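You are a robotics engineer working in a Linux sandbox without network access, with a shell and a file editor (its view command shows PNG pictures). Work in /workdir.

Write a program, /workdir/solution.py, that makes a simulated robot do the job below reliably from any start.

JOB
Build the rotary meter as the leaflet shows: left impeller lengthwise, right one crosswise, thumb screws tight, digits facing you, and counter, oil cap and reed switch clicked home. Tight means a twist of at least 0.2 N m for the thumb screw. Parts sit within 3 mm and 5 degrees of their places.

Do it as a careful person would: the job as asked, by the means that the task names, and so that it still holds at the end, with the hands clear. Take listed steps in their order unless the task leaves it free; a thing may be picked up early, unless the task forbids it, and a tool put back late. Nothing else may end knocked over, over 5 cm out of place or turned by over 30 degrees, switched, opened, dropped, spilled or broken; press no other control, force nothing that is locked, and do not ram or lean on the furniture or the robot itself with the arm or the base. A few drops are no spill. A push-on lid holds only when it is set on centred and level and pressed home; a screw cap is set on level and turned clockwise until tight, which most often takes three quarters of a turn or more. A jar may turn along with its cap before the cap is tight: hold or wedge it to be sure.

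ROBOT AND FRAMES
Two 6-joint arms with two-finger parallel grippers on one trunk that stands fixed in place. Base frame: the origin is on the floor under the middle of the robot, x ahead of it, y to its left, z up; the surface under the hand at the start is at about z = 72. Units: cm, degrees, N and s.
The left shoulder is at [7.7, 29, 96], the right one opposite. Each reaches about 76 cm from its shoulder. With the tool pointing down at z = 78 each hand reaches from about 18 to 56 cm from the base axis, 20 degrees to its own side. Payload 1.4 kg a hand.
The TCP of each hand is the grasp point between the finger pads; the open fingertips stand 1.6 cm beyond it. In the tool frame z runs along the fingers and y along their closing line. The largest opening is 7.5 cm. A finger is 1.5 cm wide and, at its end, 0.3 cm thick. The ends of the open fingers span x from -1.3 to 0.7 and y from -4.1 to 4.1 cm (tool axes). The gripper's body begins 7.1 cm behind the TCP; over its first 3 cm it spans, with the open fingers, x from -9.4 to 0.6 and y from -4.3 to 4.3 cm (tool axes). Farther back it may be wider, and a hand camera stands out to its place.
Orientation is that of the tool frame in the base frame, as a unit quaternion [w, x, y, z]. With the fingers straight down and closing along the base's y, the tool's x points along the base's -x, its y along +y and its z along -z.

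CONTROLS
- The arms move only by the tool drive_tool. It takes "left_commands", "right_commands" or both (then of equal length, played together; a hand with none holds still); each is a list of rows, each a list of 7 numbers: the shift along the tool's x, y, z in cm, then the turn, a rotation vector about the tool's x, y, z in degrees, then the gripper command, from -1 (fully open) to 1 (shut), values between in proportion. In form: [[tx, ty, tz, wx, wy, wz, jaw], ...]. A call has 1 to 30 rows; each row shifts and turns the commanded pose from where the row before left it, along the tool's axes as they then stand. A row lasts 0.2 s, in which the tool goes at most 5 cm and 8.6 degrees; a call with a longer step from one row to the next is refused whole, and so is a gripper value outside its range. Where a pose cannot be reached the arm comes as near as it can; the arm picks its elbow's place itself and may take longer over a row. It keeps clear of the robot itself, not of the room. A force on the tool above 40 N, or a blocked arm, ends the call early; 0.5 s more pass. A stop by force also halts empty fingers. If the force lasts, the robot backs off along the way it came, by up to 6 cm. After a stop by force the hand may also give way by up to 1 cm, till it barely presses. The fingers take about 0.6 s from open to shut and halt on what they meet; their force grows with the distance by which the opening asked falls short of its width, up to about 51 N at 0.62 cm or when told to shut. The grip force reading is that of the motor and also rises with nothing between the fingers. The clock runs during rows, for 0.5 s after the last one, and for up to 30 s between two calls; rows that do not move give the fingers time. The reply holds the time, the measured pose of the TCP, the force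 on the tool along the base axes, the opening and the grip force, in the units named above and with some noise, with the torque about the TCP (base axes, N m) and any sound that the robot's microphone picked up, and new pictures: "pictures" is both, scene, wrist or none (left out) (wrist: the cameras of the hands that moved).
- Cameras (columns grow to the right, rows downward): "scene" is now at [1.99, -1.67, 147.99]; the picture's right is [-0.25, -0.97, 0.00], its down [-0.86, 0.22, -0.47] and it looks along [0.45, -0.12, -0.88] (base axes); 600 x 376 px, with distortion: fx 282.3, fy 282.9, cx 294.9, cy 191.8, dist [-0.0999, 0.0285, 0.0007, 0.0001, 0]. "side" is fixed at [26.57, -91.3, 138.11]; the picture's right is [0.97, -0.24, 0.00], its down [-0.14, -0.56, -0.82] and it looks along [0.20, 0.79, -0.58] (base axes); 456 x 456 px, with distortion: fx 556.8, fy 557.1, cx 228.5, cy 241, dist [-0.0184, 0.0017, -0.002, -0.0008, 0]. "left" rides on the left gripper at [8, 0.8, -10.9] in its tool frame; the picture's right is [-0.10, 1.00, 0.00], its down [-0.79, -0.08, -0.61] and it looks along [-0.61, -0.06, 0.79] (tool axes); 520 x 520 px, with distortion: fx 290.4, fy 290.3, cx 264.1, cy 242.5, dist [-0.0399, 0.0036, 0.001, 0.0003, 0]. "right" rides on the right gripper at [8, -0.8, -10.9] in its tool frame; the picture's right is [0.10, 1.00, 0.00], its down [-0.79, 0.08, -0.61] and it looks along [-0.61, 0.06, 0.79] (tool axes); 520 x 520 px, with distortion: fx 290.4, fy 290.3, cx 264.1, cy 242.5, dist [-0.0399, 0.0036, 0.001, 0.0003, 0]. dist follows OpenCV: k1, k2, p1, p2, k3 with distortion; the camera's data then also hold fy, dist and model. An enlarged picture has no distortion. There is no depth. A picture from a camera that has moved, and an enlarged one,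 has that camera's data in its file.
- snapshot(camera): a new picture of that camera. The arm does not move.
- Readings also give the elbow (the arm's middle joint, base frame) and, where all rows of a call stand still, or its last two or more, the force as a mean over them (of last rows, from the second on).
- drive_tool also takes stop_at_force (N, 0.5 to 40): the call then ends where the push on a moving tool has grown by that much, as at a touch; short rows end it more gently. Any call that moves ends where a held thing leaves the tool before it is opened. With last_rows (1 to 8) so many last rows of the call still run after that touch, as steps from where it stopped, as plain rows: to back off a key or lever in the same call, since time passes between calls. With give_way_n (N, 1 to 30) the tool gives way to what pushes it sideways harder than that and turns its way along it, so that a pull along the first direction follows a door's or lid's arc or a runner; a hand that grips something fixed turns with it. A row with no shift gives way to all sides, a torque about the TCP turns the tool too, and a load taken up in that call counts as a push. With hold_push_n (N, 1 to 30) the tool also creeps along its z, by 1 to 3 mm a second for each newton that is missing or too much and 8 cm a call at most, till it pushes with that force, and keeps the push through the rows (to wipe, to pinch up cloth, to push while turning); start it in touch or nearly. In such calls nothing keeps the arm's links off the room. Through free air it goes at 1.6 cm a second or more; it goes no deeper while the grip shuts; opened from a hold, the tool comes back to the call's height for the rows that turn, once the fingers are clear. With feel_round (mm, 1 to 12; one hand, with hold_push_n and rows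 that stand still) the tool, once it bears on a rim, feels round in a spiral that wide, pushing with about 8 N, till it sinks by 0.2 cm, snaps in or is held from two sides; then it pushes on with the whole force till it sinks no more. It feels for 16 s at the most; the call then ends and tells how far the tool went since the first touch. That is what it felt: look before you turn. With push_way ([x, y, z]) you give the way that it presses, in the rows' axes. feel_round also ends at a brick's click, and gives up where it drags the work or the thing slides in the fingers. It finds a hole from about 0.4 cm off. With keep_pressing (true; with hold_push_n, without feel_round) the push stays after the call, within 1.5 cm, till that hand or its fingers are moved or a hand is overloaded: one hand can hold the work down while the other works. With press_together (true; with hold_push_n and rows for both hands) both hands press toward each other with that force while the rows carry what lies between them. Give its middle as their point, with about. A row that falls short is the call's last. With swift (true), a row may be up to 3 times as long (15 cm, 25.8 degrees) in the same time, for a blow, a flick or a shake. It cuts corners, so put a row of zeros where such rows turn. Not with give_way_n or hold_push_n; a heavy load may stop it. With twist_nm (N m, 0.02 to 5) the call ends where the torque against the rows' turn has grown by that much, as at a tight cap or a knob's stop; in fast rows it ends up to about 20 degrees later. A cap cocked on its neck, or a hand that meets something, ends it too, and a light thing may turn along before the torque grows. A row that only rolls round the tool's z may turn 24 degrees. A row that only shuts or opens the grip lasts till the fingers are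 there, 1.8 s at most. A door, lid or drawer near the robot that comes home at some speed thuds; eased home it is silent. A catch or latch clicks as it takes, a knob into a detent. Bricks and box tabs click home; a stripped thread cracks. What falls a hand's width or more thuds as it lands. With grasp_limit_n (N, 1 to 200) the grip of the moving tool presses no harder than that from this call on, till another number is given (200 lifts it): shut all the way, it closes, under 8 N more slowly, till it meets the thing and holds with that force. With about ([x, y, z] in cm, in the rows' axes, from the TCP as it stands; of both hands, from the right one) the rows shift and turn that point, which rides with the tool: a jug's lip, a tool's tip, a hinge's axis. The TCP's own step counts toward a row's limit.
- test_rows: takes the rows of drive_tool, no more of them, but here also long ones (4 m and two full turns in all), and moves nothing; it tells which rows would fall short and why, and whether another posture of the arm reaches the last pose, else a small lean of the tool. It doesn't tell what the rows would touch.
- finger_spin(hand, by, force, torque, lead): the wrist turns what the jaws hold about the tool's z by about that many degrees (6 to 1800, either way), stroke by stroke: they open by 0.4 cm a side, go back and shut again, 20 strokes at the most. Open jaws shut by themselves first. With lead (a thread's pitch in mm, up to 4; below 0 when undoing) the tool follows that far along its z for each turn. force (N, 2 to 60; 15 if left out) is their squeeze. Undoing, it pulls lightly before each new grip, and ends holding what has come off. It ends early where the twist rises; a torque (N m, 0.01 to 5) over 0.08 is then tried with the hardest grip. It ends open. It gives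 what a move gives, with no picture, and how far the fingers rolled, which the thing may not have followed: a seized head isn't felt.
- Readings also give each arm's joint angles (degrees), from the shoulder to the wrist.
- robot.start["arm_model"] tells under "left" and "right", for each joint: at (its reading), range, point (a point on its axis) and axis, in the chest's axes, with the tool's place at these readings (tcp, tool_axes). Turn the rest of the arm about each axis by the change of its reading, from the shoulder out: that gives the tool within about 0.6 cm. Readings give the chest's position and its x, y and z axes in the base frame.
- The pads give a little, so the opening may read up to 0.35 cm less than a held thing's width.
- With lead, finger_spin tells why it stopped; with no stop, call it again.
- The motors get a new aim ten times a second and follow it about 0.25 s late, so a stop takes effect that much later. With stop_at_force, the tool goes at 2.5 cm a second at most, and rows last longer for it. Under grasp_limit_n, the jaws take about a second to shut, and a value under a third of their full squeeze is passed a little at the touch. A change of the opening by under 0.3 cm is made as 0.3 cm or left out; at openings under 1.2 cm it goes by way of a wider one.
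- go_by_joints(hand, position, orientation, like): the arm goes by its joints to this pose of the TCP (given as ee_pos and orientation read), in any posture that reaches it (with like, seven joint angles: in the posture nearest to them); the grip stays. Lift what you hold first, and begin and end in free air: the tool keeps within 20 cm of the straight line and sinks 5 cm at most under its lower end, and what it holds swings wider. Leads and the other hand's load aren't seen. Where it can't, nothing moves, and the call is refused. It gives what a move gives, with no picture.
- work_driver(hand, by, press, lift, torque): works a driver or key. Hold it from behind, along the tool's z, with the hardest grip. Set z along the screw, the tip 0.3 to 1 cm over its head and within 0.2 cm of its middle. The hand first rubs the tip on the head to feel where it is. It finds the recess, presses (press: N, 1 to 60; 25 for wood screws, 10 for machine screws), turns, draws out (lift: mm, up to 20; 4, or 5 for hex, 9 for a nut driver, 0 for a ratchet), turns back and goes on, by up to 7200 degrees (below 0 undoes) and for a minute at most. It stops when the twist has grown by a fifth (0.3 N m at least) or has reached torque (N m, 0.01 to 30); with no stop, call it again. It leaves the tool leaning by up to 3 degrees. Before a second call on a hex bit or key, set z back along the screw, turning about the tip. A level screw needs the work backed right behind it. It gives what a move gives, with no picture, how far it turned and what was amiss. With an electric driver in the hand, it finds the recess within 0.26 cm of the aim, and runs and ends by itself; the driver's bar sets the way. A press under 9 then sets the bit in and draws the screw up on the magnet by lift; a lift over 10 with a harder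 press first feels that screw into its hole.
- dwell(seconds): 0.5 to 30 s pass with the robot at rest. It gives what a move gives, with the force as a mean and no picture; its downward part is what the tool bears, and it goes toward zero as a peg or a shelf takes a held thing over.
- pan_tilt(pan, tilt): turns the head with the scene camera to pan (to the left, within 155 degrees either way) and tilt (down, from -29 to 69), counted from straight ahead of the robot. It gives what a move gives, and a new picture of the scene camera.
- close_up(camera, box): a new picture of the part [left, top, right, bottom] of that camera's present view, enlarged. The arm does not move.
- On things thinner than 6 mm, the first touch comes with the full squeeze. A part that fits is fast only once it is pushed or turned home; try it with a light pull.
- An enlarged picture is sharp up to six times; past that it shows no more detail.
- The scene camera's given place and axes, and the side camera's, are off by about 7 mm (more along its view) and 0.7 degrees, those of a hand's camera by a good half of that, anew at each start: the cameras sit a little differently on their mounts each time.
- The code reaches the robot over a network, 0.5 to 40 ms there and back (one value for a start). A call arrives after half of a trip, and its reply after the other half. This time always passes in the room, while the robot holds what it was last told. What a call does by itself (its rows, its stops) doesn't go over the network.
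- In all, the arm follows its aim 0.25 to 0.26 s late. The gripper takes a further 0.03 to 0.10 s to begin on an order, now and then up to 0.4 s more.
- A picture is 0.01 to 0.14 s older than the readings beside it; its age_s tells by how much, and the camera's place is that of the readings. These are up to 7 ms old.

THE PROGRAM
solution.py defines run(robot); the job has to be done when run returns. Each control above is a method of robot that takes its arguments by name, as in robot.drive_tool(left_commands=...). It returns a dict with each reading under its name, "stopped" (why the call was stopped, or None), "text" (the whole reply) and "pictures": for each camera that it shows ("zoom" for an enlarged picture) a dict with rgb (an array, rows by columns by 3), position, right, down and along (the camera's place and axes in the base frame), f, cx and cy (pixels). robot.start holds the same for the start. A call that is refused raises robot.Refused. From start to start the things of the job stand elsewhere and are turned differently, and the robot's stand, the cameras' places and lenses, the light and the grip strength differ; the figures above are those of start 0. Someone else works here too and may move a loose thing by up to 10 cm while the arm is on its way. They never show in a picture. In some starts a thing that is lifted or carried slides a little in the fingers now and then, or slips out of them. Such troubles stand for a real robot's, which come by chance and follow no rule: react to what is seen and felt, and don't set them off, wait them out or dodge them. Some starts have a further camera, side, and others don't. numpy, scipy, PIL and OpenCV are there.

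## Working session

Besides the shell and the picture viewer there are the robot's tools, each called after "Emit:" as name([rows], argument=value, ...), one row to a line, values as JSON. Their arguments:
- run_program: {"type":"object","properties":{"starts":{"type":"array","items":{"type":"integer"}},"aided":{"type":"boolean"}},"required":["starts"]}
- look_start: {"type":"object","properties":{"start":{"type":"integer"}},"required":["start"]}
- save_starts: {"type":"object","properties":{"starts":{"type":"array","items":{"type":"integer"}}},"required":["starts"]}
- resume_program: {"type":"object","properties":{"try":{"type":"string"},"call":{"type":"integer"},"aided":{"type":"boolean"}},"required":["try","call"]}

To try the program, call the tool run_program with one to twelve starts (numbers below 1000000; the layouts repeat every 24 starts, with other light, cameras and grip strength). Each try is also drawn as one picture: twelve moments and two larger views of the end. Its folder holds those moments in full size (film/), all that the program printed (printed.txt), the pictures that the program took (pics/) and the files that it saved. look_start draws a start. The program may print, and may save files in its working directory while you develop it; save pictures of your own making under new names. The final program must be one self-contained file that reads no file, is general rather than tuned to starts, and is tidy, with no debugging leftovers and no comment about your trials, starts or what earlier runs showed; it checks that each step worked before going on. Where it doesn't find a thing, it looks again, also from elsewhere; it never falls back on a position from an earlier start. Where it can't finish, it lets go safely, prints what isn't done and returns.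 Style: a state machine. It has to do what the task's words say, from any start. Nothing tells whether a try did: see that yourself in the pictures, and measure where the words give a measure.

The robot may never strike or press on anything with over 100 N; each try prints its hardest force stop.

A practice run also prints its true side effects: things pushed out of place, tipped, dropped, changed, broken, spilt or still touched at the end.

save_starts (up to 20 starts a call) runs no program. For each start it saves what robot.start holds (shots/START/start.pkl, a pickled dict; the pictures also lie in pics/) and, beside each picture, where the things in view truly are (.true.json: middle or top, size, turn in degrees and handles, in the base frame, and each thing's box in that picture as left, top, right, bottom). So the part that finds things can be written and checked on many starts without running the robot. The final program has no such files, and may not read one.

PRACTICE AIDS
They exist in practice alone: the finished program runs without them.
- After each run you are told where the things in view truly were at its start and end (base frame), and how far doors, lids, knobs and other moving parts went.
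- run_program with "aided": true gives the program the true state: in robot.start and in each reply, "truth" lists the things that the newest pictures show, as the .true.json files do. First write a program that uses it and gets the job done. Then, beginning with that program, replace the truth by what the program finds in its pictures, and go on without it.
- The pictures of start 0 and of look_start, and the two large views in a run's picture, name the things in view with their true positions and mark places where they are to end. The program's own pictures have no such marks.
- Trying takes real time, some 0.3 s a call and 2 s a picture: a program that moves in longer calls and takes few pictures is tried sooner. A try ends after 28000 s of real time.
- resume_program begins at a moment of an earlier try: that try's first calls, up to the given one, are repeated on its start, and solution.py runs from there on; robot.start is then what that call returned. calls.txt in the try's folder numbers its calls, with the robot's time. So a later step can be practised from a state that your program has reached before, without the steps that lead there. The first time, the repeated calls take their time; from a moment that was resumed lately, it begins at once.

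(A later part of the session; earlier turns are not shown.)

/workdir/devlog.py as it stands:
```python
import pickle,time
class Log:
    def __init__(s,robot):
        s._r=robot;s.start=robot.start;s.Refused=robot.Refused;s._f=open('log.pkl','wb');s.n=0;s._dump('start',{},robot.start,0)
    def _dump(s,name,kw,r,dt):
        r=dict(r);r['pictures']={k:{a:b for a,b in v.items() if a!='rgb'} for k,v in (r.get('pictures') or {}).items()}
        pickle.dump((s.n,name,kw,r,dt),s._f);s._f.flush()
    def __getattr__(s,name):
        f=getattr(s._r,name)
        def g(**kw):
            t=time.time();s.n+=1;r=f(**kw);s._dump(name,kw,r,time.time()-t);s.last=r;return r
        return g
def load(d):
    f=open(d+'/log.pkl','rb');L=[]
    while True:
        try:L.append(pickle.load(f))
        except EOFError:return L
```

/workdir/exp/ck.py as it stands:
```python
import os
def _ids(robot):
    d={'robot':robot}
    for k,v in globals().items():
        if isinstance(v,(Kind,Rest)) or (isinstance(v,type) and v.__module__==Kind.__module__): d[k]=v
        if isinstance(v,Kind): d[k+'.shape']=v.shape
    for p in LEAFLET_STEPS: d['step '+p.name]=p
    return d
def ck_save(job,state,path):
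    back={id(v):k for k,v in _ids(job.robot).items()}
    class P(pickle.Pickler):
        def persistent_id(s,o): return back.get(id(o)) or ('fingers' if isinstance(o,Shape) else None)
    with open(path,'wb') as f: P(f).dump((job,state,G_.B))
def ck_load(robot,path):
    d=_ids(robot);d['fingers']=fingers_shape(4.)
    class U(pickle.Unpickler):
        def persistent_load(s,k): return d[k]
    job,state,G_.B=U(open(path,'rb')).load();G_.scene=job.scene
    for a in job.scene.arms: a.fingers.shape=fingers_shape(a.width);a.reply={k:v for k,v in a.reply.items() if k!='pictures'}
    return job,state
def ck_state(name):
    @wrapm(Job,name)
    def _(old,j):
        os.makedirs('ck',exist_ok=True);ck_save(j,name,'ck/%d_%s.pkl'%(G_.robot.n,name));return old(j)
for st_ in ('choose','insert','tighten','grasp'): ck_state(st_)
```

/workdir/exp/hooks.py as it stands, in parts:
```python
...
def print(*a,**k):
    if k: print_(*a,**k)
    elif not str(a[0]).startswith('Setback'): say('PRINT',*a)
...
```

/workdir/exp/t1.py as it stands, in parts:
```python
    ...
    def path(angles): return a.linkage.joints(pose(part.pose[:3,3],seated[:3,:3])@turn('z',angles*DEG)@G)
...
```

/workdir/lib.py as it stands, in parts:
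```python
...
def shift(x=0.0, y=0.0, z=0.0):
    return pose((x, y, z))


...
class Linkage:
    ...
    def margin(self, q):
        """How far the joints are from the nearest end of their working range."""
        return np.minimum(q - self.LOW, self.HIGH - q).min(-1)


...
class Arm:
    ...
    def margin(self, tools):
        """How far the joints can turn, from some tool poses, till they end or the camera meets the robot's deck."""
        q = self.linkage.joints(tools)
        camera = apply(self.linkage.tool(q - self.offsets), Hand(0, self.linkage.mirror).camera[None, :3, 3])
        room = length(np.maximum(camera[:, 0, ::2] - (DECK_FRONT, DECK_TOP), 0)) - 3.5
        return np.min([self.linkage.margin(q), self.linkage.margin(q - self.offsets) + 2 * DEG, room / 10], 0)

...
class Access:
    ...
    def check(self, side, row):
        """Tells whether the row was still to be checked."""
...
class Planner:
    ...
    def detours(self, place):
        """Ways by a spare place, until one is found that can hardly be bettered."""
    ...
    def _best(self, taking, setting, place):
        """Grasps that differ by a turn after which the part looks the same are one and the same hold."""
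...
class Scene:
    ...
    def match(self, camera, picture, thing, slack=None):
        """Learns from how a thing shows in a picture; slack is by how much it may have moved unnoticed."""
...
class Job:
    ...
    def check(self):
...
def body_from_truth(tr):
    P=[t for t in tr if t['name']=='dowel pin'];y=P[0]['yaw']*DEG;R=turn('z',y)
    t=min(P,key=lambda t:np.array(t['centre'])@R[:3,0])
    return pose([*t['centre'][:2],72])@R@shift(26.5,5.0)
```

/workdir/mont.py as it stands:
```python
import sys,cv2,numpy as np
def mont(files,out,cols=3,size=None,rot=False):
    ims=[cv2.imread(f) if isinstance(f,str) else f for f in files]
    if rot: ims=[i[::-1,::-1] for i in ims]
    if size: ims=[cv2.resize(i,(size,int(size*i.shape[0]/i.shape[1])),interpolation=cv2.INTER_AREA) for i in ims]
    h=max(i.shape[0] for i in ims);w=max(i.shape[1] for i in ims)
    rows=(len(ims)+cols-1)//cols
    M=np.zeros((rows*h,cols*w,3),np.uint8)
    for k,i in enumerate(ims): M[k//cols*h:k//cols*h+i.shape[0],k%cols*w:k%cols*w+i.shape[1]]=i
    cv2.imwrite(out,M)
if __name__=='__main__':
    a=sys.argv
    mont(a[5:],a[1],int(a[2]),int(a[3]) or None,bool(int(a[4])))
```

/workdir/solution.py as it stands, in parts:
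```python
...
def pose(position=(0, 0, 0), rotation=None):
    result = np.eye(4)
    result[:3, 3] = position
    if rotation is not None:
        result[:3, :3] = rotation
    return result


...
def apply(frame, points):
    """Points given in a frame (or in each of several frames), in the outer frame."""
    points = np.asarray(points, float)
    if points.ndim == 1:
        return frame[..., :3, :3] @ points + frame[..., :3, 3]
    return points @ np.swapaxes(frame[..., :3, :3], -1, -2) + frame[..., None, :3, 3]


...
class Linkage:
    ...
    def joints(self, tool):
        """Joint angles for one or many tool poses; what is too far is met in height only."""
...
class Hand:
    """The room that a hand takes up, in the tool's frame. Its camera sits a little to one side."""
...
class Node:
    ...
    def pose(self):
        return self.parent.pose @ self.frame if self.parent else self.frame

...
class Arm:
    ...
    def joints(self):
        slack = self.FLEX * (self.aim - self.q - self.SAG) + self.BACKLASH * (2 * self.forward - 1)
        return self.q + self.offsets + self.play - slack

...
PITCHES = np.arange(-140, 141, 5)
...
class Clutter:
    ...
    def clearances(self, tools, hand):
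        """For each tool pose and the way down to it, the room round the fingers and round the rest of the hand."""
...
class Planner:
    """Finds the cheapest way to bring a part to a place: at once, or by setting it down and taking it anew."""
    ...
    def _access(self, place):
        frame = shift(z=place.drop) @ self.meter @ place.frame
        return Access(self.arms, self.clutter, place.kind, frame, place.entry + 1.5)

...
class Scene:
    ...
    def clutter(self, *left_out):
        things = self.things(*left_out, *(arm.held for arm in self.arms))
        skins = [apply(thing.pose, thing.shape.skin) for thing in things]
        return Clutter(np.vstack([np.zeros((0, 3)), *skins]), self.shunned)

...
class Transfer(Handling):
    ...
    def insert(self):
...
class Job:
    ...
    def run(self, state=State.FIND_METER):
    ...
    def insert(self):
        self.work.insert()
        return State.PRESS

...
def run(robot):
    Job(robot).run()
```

```bash
cd /workdir && cat replay.py; python3 - <<'EOF'
import re,glob,collections,numpy as np
D=collections.defaultdict(lambda:([],[]))
for f in glob.glob('/workdir/runs/01[5-9]_start*/out.txt'):
    for l in open(f):
        m=re.match(r'FOUND (.*?) ([\d.]+) TRUE \[(.*?)\].*belief \[(.*?)\]',l)
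        if m:
            d=np.linalg.norm(np.array(m[3].split(),float)-np.array(m[4].split(),float));D[m[1]][int(d>1)].append(float(m[2]))
for k,(a,b) in D.items(): print(k,len(a),sorted(a)[:6],np.median(a),'FALSE',sorted(b))
EOF
grep -nE "^(SEARCH|CHOOSE|FOUND thumb|SETBACK)" runs/019_start2/out.txt | tail -n 42 | cut -c1-60 | head -24; sed -n '684,698p' runs/019_start2/calls.txt | cut -c1-100
```

```text
# ./py replay.py 017_0 N : replays the run's own solution offline up to call N, writing checkpoints to /workdir/rep/017_0/ck
import sys,glob,os,json,cv2,numpy as np
sys.path.insert(0,'/workdir')
from devlog import load
class Stop(BaseException): pass
class Fake:
    class Refused(Exception): pass
    def __init__(s,d,N,first=0):
        s.L=load(d);s.N=N;s.i=first;s.start=s.L[0][3]
        for k,v in s.start['pictures'].items(): v['rgb']=np.zeros({'scene':(376,600,3),'side':(456,456,3)}.get(k,(520,520,3)),np.uint8)
        Z=[l[0] for l in s.L if l[1]=='close_up'];F=sorted(glob.glob(d+'/pics/*zoom.png'),key=lambda f:int(f.split('/')[-1].split('_')[0]));s.Z=dict(zip(Z,F))
    def __getattr__(s,name):
        def g(**kw):
            s.i+=1
            if s.i>s.N: raise Stop
            l=s.L[s.i];assert l[1]==name,(s.i,l[1],name)
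            r=dict(l[3])
            if name=='close_up': r['pictures']={'zoom':dict(r['pictures']['zoom'],rgb=cv2.imread(s.Z[l[0]])[...,::-1])}
            return r
        return g
if __name__=='__main__':
    d=os.path.abspath(glob.glob('runs/'+sys.argv[1].replace('_','_start'))[0]);o='/workdir/rep/'+sys.argv[1];os.makedirs(o,exist_ok=True);os.chdir(o)
    src=open(d+'/solution.py').read()
    if 'ck_save' not in src: src+='\n'+open('/workdir/exp/ck.py').read()
    import types;m=types.ModuleType('sol');sys.modules['sol']=m;exec(src,m.__dict__)
    try: m.run(Fake(d,int(sys.argv[2])))
    except Stop: print('stopped')
gear cover 24 [9.0, 9.5, 9.8, 10.0, 10.1, 10.2] 10.649999999999999 FALSE []
head plate 22 [7.1, 7.6, 7.9, 8.0, 8.2, 8.2] 8.55 FALSE [3.7, 4.2]
counter 25 [6.6, 8.0, 8.3, 8.6, 8.9, 9.2] 10.1 FALSE [1.3, 1.9, 2.2, 2.9]
impeller 42 [6.3, 7.0, 7.1, 7.1, 7.1, 7.1] 8.2 FALSE [6.8]
timing gear 48 [4.8, 5.5, 5.9, 6.0, 6.1, 6.2] 7.0 FALSE []
ball bearing 45 [4.0, 6.1, 6.1, 6.1, 6.5, 6.6] 8.4 FALSE []
magnet coupling 24 [2.9, 3.3, 3.4, 3.5, 3.7, 4.4] 6.2 FALSE []
oil cap 27 [5.3, 5.8, 5.9, 5.9, 5.9, 5.9] 6.3 FALSE []
reed switch 28 [4.0, 4.1, 5.2, 5.2, 5.4, 5.5] 5.95 FALSE []
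thumb screw 48 [3.2, 3.3, 3.3, 3.4, 3.5, 3.6] 5.5 FALSE [1.7, 1.8, 1.9, 2.0, 2.0, 2.2, 2.2, 2.3, 2.4, 2.4, 2.4, 2.5, 2.5, 2.7, 2.7, 2.9, 3.0, 3.0, 3.2, 3.3, 4.5, 6.7]
dowel pin 42 [3.3, 3.3, 3.3, 3.3, 3.4, 3.4] 4.15 FALSE []
563:CHOOSE #534 t881
603:SETBACK #571 t936 the gear cover does not sit right
605:CHOOSE #571 t936
644:CHOOSE #604 t978
647:FOUND thumb screw 3.2 TRUE [-29.1 2.5 1.9] foot -0.1 yaw
651:SETBACK #610 t1016 the left arm was stopped: out of reac
654:CHOOSE #611 t1017
714:CHOOSE #671 t1093
718:SETBACK #673 t1098 the thumb screw is not where it was s
719:SEARCH #673 t1098
723:SETBACK #679 t1127 the left arm was stopped: out of reac
726:CHOOSE #680 t1128
730:SETBACK #682 t1132 the thumb screw is not where it was s
731:SEARCH #682 t1132
734:FOUND thumb screw 7.0 TRUE [-29.1 2.5 1.9] foot -0.1 yaw
735:FOUND thumb screw 1.8 TRUE [-29.1 2.5 1.9] foot -0.1 yaw
738:FOUND thumb screw 2.7 TRUE [-29.1 2.5 1.9] foot -0.1 yaw
742:CHOOSE #697 t1182
747:SETBACK #699 t1198 the thumb screw is not where it was s
748:SEARCH #699 t1198
755:FOUND thumb screw 6.9 TRUE [-29.1 2.5 1.9] foot -0.1 yaw
756:FOUND thumb screw 3.0 TRUE [-29.1 2.5 1.9] foot -0.1 yaw
759:CHOOSE #714 t1232
762:FOUND thumb screw 2.4 TRUE [-29.1 2.5 1.9] foot -0.1 yaw
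684 1134.8 s close_up
685 1134.8 s close_up
686 1134.8 s close_up
687 1134.9 s close_up
688 1159.2 s drive_tool
689 1159.2 s close_up
690 1159.2 s close_up
691 1159.3 s close_up
692 1159.3 s close_up
693 1182.2 s drive_tool
694 1182.2 s close_up
695 1182.2 s close_up
696 1182.2 s close_up
697 1182.2 s close_up
698 1198.4 s drive_tool
```

```bash
cd /workdir && cat > ckl.py <<'EOF'
# from ckl import *; m,job=ckload('019_9','178_choose')  (run's own code, or src=path)
import sys,glob,os,types,pickle
sys.path.insert(0,'/workdir')
def ckload(run,name,src=None):
    d=os.path.abspath(glob.glob('/workdir/runs/'+run.replace('_','_start'))[0]);os.makedirs('/tmp/ckw',exist_ok=True);os.chdir('/tmp/ckw')
    m=types.ModuleType('sol');sys.modules['sol']=m;exec(open(src or d+'/solution.py').read(),m.__dict__)
    class R: n=0;last={}
    m.G_.robot=R();job,st=m.ck_load(R(),glob.glob(d+'/ck/'+name+'*')[0]);os.chdir('/workdir');return m,job
EOF
ls runs/019_start9/ck; cat > /tmp/a.py <<'EOF'
from ckl import *
import numpy as np
m,job=ckload('019_9','190');s=job.scene;part=[p for p in s.parts if p.kind is m.PLATE][0];a=s.arms[0]
print(a.offsets/m.DEG,a.linkage.base,part.pose[:3,3],s.meter.pose[:3,3])
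P=m.Planner(s.arms,s.clutter(part),s.meter.pose,part);T=P.taking;S=P._access(job.steps[0])
for nm,A in(('take',T),('set',S)):
    idx=np.argwhere(np.isfinite(A.costs));print(nm,len(idx))
    if nm=='set': print(sorted({(i[0],i[1]//57,m.PITCHES[i[1]%57],i[2]) for i in idx if i[1]//57>=2 and m.PITCHES[i[1]%57]>25}));break
    for sd,r,c in idx:
        hand=m.Hand(A.grasps.widths[r]+.4,-1);t=A.tools[r,c]
        print(sd,r//57,m.PITCHES[r%57],c,(s.arms[sd].linkage.joints(t)/m.DEG).round(),np.ravel(P.clutter.clearances(t[None],hand)).round(2),(m.apply(t,hand.tips)[:,2].min()-72).round(2))
EOF
./py /tmp/a.py | sed 's/np.int64//g' | cut -c1-600
```

```text
103_insert.pkl
122_choose.pkl
125_grasp.pkl
136_insert.pkl
154_choose.pkl
157_grasp.pkl
173_insert.pkl
190_choose.pkl
200_choose.pkl
30_choose.pkl
36_grasp.pkl
48_insert.pkl
86_choose.pkl
89_grasp.pkl
[-0.32 -0.42  0.34 -0.54  0.49 -3.64] [ 5.99 30.01 96.  ] [66.64 22.65 72.36] [47.66 32.11 72.1 ]
take 27
0 0 35 0 [ -3.  78.  36.  38. -23.  36.] [5.69 2.03] 0.26
0 0 40 0 [ -2.  73.  50.  26. -26.  35.] [5.6  1.51] 0.25
0 0 45 0 [ -1.  70.  59.  15. -30.  33.] [5.04 1.51] 0.24
0 0 50 0 [  0.  68.  66.   6. -33.  32.] [4.43 1.05] 0.24
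0 0 55 0 [  1.  67.  72.  -4. -36.  30.] [ 4.21 -0.05] 0.25
0 0 60 0 [  2.  67.  77. -14. -39.  27.] [ 4.2  -1.51] 0.26
0 0 65 0 [  3.  67.  80. -24. -42.  24.] [ 4.18 -2.94] 0.28
0 0 70 0 [  4.  69.  83. -34. -44.  20.] [ 4.15 -4.34] 0.31
0 0 75 0 [  4.  71.  84. -44. -47.  15.] [ 3.19 -5.71] 0.34
0 1 35 0 [ -3.  78.  36.  38. -23.  36.] [5.74 2.22] 0.46
0 1 40 0 [ -2.  73.  50.  26. -26.  35.] [5.6  1.47] 0.45
0 1 45 0 [ -1.  69.  59.  16. -30.  33.] [5.12 1.48] 0.44
0 1 50 0 [  0.  67.  66.   6. -33.  32.] [4.56 1.25] 0.44
0 1 55 0 [  1.  66.  72.  -4. -36.  30.] [4.22 0.15] 0.45
0 1 60 0 [  2.  66.  77. -13. -39.  27.] [ 4.2  -1.31] 0.46
0 1 65 0 [  3.  67.  81. -23. -42.  24.] [ 4.18 -2.74] 0.48
0 1 70 0 [  4.  69.  83. -34. -44.  20.] [ 4.17 -4.14] 0.51
0 1 75 0 [  4.  71.  85. -44. -47.  15.] [ 3.38 -5.51] 0.54
0 2 35 0 [ -3.  78.  36.  38. -23.  36.] [5.78 2.27] 0.61
0 2 40 0 [ -2.  72.  50.  26. -26.  35.] [5.63 1.55] 0.6
0 2 45 0 [ -1.  69.  59.  16. -30.  33.] [5.23 1.47] 0.59
0 2 50 0 [  0.  67.  66.   6. -33.  32.] [4.68 1.37] 0.59
0 2 55 0 [  1.  66.  72.  -4. -36.  30.] [4.22 0.3 ] 0.6
0 2 60 0 [  2.  66.  77. -13. -39.  27.] [ 4.2  -1.16] 0.61
0 2 65 0 [  3.  67.  81. -23. -42.  24.] [ 4.19 -2.59] 0.63
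0 2 70 0 [  4.  68.  83. -33. -44.  20.] [ 4.17 -3.99] 0.66
0 2 75 0 [  4.  71.  85. -44. -47.  15.] [ 3.53 -5.36] 0.69
set 64
[((0), (2), (30), (0)), ((0), (2), (35), (0)), ((0), (2), (40), (0)), ((0), (2), (45), (0)), ((0), (2), (50), (0)), ((0), (2), (55), (0)), ((0), (2), (60), (0)), ((0), (2), (65), (0)), ((0), (2), (70), (0)), ((0), (2), (75), (0)), ((0), (3), (30), (9)), ((0), (3), (35), (9)), ((0), (3), (40), (9))]
```

```bash
cd /workdir && cat > /tmp/a.py <<'EOF'
from ckl import *
import numpy as np
m,job=ckload('019_9','190');s=job.scene;part=[p for p in s.parts if p.kind is m.PLATE][0];a=s.arms[0]
P=m.Planner(s.arms,s.clutter(part),s.meter.pose,part);T=P.taking;S=P._access(job.steps[0])
for r in (35,36,57+35,57+36,57+37):
    for A in (T,S):
        c=A.costs[0,r,0];A.check(0,r);print(r,c.round(2),A.costs[0,r,0].round(2),end=' | ')
    t=S.tools[r,0];print((a.linkage.joints(t)/m.DEG).round(),a.margin(t[None])/m.DEG,a.margin(m.shift(z=6)@t[None])/m.DEG,np.ravel(P.clutter.clearances(t[None],m.Hand(6.3,-1))))
print(P._best(T,S,job.steps[0]).cost,[d.cost for d in P.detours(job.steps[0])][:8])
EOF
./py /tmp/a.py
```

```text
35 0.81 1.08 | 35 0.32 inf | [ 11.  31. 113.  14. -29.  50.] [52.01] [52.92] [-0.26  2.3 ]
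36 0.54 0.97 | 36 0.44 inf | [ 13.  30. 117.   9. -34.  50.] [48.36] [48.36] [-0.3   0.99]
92 0.94 1.13 | 92 0.44 inf | [ 11.  30. 113.  15. -29.  50.] [52.12] [52.92] [-0.25  2.49]
93 0.66 1.07 | 93 0.57 inf | [ 13.  30. 116.   9. -34.  50.] [48.36] [48.36] [-0.25  1.19]
94 0.73 1.12 | 94 0.72 inf | [ 14.  29. 120.   3. -38.  50.] [43.73] [43.73] [-0.28 -0.12]
inf []
```

```bash
cd /workdir && grep "FOUND thumb" runs/019_start9/out.txt | cut -c1-140; grep -hE "^\s+stroke" runs/019_start5/out.txt runs/019_start7/out.txt | cut -c1-120 | awk 'NR%4==0 || /inf/' | head -30; python3 - <<'EOF'
import re,glob,collections,numpy as np
D=collections.defaultdict(list)
for f in glob.glob('/workdir/runs/01[79]_start*/out.txt'):
    st=''
    for l in open(f):
        if l[0]!='\t' and l.split()[0] not in('PLAN','FOUND','SETBACK'): st=l.split()[0]
        m=re.match(r'\t#\d+ [lr] (\w+) m([\d.]+) n(\d+)',l)
        if m and st in('APPROACH','GRASP','LIFT','CARRY','INSERT') and int(m[3]): D[m[1],st in('APPROACH','GRASP')].append(float(m[2]))
for k in sorted(D): print(k,len(D[k]),np.sort(D[k])[:5],np.median(D[k]))
EOF
```

```text
FOUND thumb screw 7.2 TRUE [-25.4 1.6 4.6] foot 0.3 yaw 0 tilt 3 belief [-25.34 1.82 4.53] yaw -3 tilt 3
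FOUND thumb screw 7.1 TRUE [-16.3 1.6 4.6] foot 0.3 yaw 0 tilt 3 belief [-16.31 1.88 4.54] yaw -1 tilt 3
FOUND thumb screw 2.9 TRUE [-25.4 1.6 4.6] foot 0.3 yaw 0 tilt 3 belief [-32.28 -21.66 1.34] yaw 116 tilt 91
FOUND thumb screw 2.4 TRUE [-16.3 1.6 4.6] foot 0.3 yaw 0 tilt 3 belief [-2.35 -3.51 7.23] yaw -92 tilt 93
FOUND thumb screw 7.1 TRUE [-25.4 1.6 4.6] foot 0.3 yaw 0 tilt 3 belief [-25.33 1.84 4.53] yaw -2 tilt 3
FOUND thumb screw 7.1 TRUE [-16.3 1.6 4.6] foot 0.3 yaw 0 tilt 3 belief [-16.32 1.85 4.54] yaw -2 tilt 3
FOUND thumb screw 3.3 TRUE [-25.4 1.6 4.6] foot 0.3 yaw 0 tilt 3 belief [-32.1 -21.5 1.34] yaw 117 tilt 91
FOUND thumb screw 2.3 TRUE [-16.3 1.6 4.6] foot 0.3 yaw 0 tilt 3 belief [-2.36 -3.54 7.26] yaw -91 tilt 93
	stroke #462 t797 120 h0.50 0.09 2.26 33.7 [-8.1, 4.3, -0.5] TRUE [-5.3 -0.4 9.6] foot 5.5 yaw -93 tilt 0 
	stroke #470 t852 120 h0.37 0.08 2.3 34.2 [-6.5, 2.9, 0.1] TRUE [-5.3 -0.4 9.5] foot 5.3 yaw 146 tilt 0 
	stroke #478 t907 120 h0.23 0.11 2.26 33.9 [-7.2, 2.0, 0.2] TRUE [-5.3 -0.4 9.3] foot 5.2 yaw 25 tilt 0 
	stroke #486 t964 120 h0.10 0.08 2.28 33.5 [-8.8, 4.3, 0.1] TRUE [-5.3 -0.4 9.2] foot 5.1 yaw -96 tilt 0 
	stroke #492 t1001 120 h0.00 inf 2.28 33.9 [-1.9, 3.0, -0.7] TRUE [-5.3 -0.4 9.1] foot 5.0 yaw 8 tilt 0 
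	stroke #511 t1040 120 h0.60 0.11 2.3 33.2 [-5.9, -4.0, -0.4] TRUE [5.3 -0.4 9.7] foot 5.6 yaw -122 tilt 0 
	stroke #519 t1090 120 h0.47 0.08 2.26 33.5 [-5.9, -4.2, -0.3] TRUE [5.3 -0.4 9.6] foot 5.4 yaw 114 tilt 0 
	stroke #527 t1140 120 h0.33 0.06 2.28 33.7 [-6.5, -3.4, -0.3] TRUE [5.3 -0.4 9.4] foot 5.3 yaw -9 tilt 0 
	stroke #535 t1189 120 h0.20 0.07 2.26 33.4 [-4.5, -2.7, -0.5] TRUE [5.3 -0.4 9.3] foot 5.2 yaw -131 tilt 0 
	stroke #543 t1237 120 h0.07 0.06 2.3 33.5 [-6.3, -3.7, 0.2] TRUE [5.3 -0.4 9.2] foot 5.0 yaw 108 tilt 0 
	stroke #547 t1258 120 h0.00 inf 2.26 33.4 [-1.5, -0.4, 0.0] TRUE [5.3 -0.4 9.1] foot 5.0 yaw -36 tilt 0 
	stroke #479 t789 120 h0.57 0.1 2.3 34.7 [-7.0, -5.6, 0.5] TRUE [-5.3 -0.4 9.7] foot 5.5 yaw 151 tilt 0 
	stroke #487 t842 120 h0.43 0.08 2.27 35.2 [-6.0, -4.8, -0.5] TRUE [-5.3 -0.4 9.5] foot 5.4 yaw 31 tilt 0 
	stroke #495 t895 120 h0.30 0.05 2.27 34.8 [-6.0, -4.7, -0.5] TRUE [-5.3 -0.4 9.4] foot 5.3 yaw -90 tilt 0 
	stroke #503 t950 120 h0.17 0.11 2.3 35.3 [-6.7, -4.6, 0.6] TRUE [-5.3 -0.4 9.3] foot 5.1 yaw 150 tilt 0 
	stroke #511 t1002 120 h0.03 0.11 2.27 34.8 [-8.2, -6.2, -0.1] TRUE [-5.3 -0.4 9.1] foot 5.0 yaw 29 tilt 0 
	stroke #513 t1012 120 h0.00 inf 2.27 35.2 [-1.9, 0.1, -0.1] TRUE [-5.3 -0.4 9.1] foot 5.0 yaw -5 tilt 0 
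	stroke #552 t1088 120 h0.53 0.11 2.27 35.2 [1.7, 1.1, -1.0] TRUE [5.3 -0.4 9.6] foot 5.5 yaw 2 tilt 0 
	stroke #560 t1136 120 h0.40 0.07 2.25 34.6 [-2.0, -0.5, 1.9] TRUE [5.3 -0.4 9.5] foot 5.4 yaw -117 tilt 0 
	stroke #581 t1206 120 h0.53 0.1 2.3 35.0 [-4.8, -2.1, 1.2] TRUE [5.3 -0.4 9.4] foot 5.2 yaw 124 tilt 0 
	stroke #589 t1256 120 h0.40 0.07 2.27 34.7 [-0.9, 1.1, 6.1] TRUE [5.3 -0.4 9.2] foot 5.1 yaw 5 tilt 0 
	stroke #597 t1303 120 h0.27 inf 2.27 34.6 [-0.6, 0.6, 0.1] TRUE [5.3 -0.4 9.1] foot 5.0 yaw -41 tilt 0 
('bearing', False) 58 [0.46 0.46 0.47 0.47 0.47] 0.55
('bearing', True) 42 [0.42 0.45 0.5  0.54 0.55] 0.69
('body', False) 282 [0.59 0.61 0.61 0.63 0.63] 0.78
('cap', False) 3 [0.79 0.81 0.81] 0.81
('cap', True) 3 [0.76 0.77 0.8 ] 0.77
('counter', False) 78 [0.16 0.18 0.22 0.22 0.22] 0.85
('counter', True) 17 [0.08 0.17 0.24 0.38 0.56] 0.77
('coupling', False) 22 [0.82 0.83 0.83 0.83 0.83] 0.85
('coupling', True) 19 [0.08 0.78 0.83 0.87 0.87] 0.89
('cover', False) 296 [0.54 0.54 0.55 0.57 0.57] 0.77
('cover', True) 28 [0.54 0.54 0.55 0.57 0.57] 0.66
('gear', False) 42 [0.79 0.8  0.8  0.81 0.81] 0.865
('gear', True) 49 [0.05 0.77 0.77 0.78 0.78] 0.84
('impeller', False) 94 [0.55 0.64 0.65 0.65 0.66] 0.75
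('impeller', True) 78 [0.3  0.4  0.64 0.65 0.66] 0.75
('pin', False) 68 [0.56 0.58 0.58 0.71 0.71] 0.825
('pin', True) 63 [0.67 0.68 0.69 0.69 0.69] 0.78
('plate', False) 336 [0.34 0.43 0.53 0.53 0.55] 0.84
('plate', True) 25 [0.06 0.09 0.36 0.37 0.7 ] 0.79
('screw', False) 191 [0.59 0.61 0.61 0.62 0.62] 0.66
('screw', True) 55 [0.28 0.32 0.33 0.35 0.37] 0.68
('switch', False) 77 [0.53 0.58 0.66 0.66 0.67] 0.75
('switch', True) 24 [0.27 0.53 0.56 0.58 0.58] 0.7150000000000001
```

```bash
cd /workdir && cat > /tmp/a.py <<'EOF'
from dev import *
L=load('runs/019_start5');B=body_from_truth(L[0][3]['truth']);last=None
for l in L[590:]:
    c=[(t['yaw'],t['tilt'],t['foot_top_z'][0]) for t in l[3].get('truth',[]) if t['name']=='counter']
    if c and c!=last: print(l[0],*c[0],end=' | ');last=c
print();print([t for t in L[606][3]['truth'] if t['name'] in('counter','thumb screw')][:2])
EOF
./py /tmp/a.py | cut -c1-1800; for s in 0 2 5 7 9; do grep -hE "left the|leaves|slip|thud" runs/017_start$s/out.txt 2>/dev/null| head -3 | cut -c1-250; done
```

```text
590 -89.0 2 84.8 | 594 -89.0 1 84.9 | 595 -89.0 2 84.9 | 596 -89.0 2 84.8 | 597 -89.0 1 83.8 | 598 -88.0 1 83.4 | 599 -87.0 2 83.3 | 601 -87.0 1 83.3 | 602 -87.0 0 83.3 | 997 -87.0 4 83.3 | 1001 -87.0 5 83.3 | 1003 -89.0 1 83.4 | 1004 -90.0 0 83.4 | 1012 -92.0 0 83.4 | 1026 -92.0 1 83.4 | 1027 -93.0 0 83.4 | 1028 -94.0 0 83.4 | 1037 -93.0 0 83.4 | 1042 -94.0 0 83.4 | 1043 -89.0 2 83.4 | 1046 -89.0 0 83.4 | 1048 -88.0 0 83.4 | 1049 -88.0 4 83.4 | 1050 -87.0 0 83.4 | 1051 -82.0 0 83.4 | 1060 -81.0 1 83.4 | 1061 -79.0 0 83.4 | 1083 -78.0 0 83.4 | 1084 -78.0 1 83.4 | 1085 -78.0 0 83.4 | 1105 -77.0 0 83.4 | 1106 -81.0 0 83.4 | 1119 -83.0 2 83.4 | 1120 -85.0 3 83.3 | 1123 -85.0 4 83.3 | 1128 -85.0 5 83.3 | 1129 -85.0 6 83.3 | 1133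 -85.0 7 83.3 | 1134 -85.0 8 83.3 | 1135 -81.0 0 83.4 | 1136 -82.0 0 83.4 | 1137 -81.0 0 83.4 | 1146 -83.0 1 83.4 | 1149 -84.0 1 83.4 | 1150 -83.0 0 83.4 | 1157 -82.0 0 83.4 | 1160 -78.0 0 83.4 | 1170 -77.0 2 83.4 | 1171 -76.0 0 83.4 | 1172 -75.0 0 83.4 | 1192 -76.0 0 83.4 | 1194 -77.0 0 83.4 | 1282 -80.0 2 83.4 | 1283 -81.0 2 83.3 | 1284 -82.0 4 83.3 | 1285 -75.0 0 83.4 | 
[{'name': 'thumb screw', 'centre': [46.1, -0.2, 81.1], 'size': [2.4, 2.4, 8.3], 'yaw': -82.0, 'tilt': 0, 'foot_top_z': [77.0, 85.3]}, {'name': 'thumb screw', 'centre': [46.1, -10.8, 81.1], 'size': [2.4, 2.4, 8.3], 'yaw': -126.0, 'tilt': 0, 'foot_top_z': [77.0, 85.3]}]
	TEXT #100 t167 ['stopped in row 10 (right hand): the held thing left the tool; the commanded pose is now the measured one']
SETBACK #100 t167 the right arm was stopped: stopped in row 10 (right hand): the held thing left the tool; the commanded pose is now the measured one
```

```bash
cd /workdir && ls && wc -l src/*.py
```

```text
bias.py
build.py
cal.pkl
cal1.py
ckl.py
det.py
dev.py
devlog.py
ed.py
exp
fing.py
fnd.py
g9.py
geo.py
kin0.py
lag.py
lay
lib.py
mont.py
mv.py
p2.py
p3.py
pics
plan.py
plot.py
psum.py
py
q.py
rep
replay.py
runs
sh.py
shots
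solution.py
src
start0
tr.py
    94 src/a_geom.py
    72 src/b_kin.py
   133 src/c_shape.py
   295 src/d_parts.py
   372 src/e_picture.py
   155 src/f_belief.py
   264 src/g_arm.py
   262 src/h_plan.py
   232 src/i_scene.py
   268 src/j_transfer.py
   183 src/k_job.py
  2330 total
```

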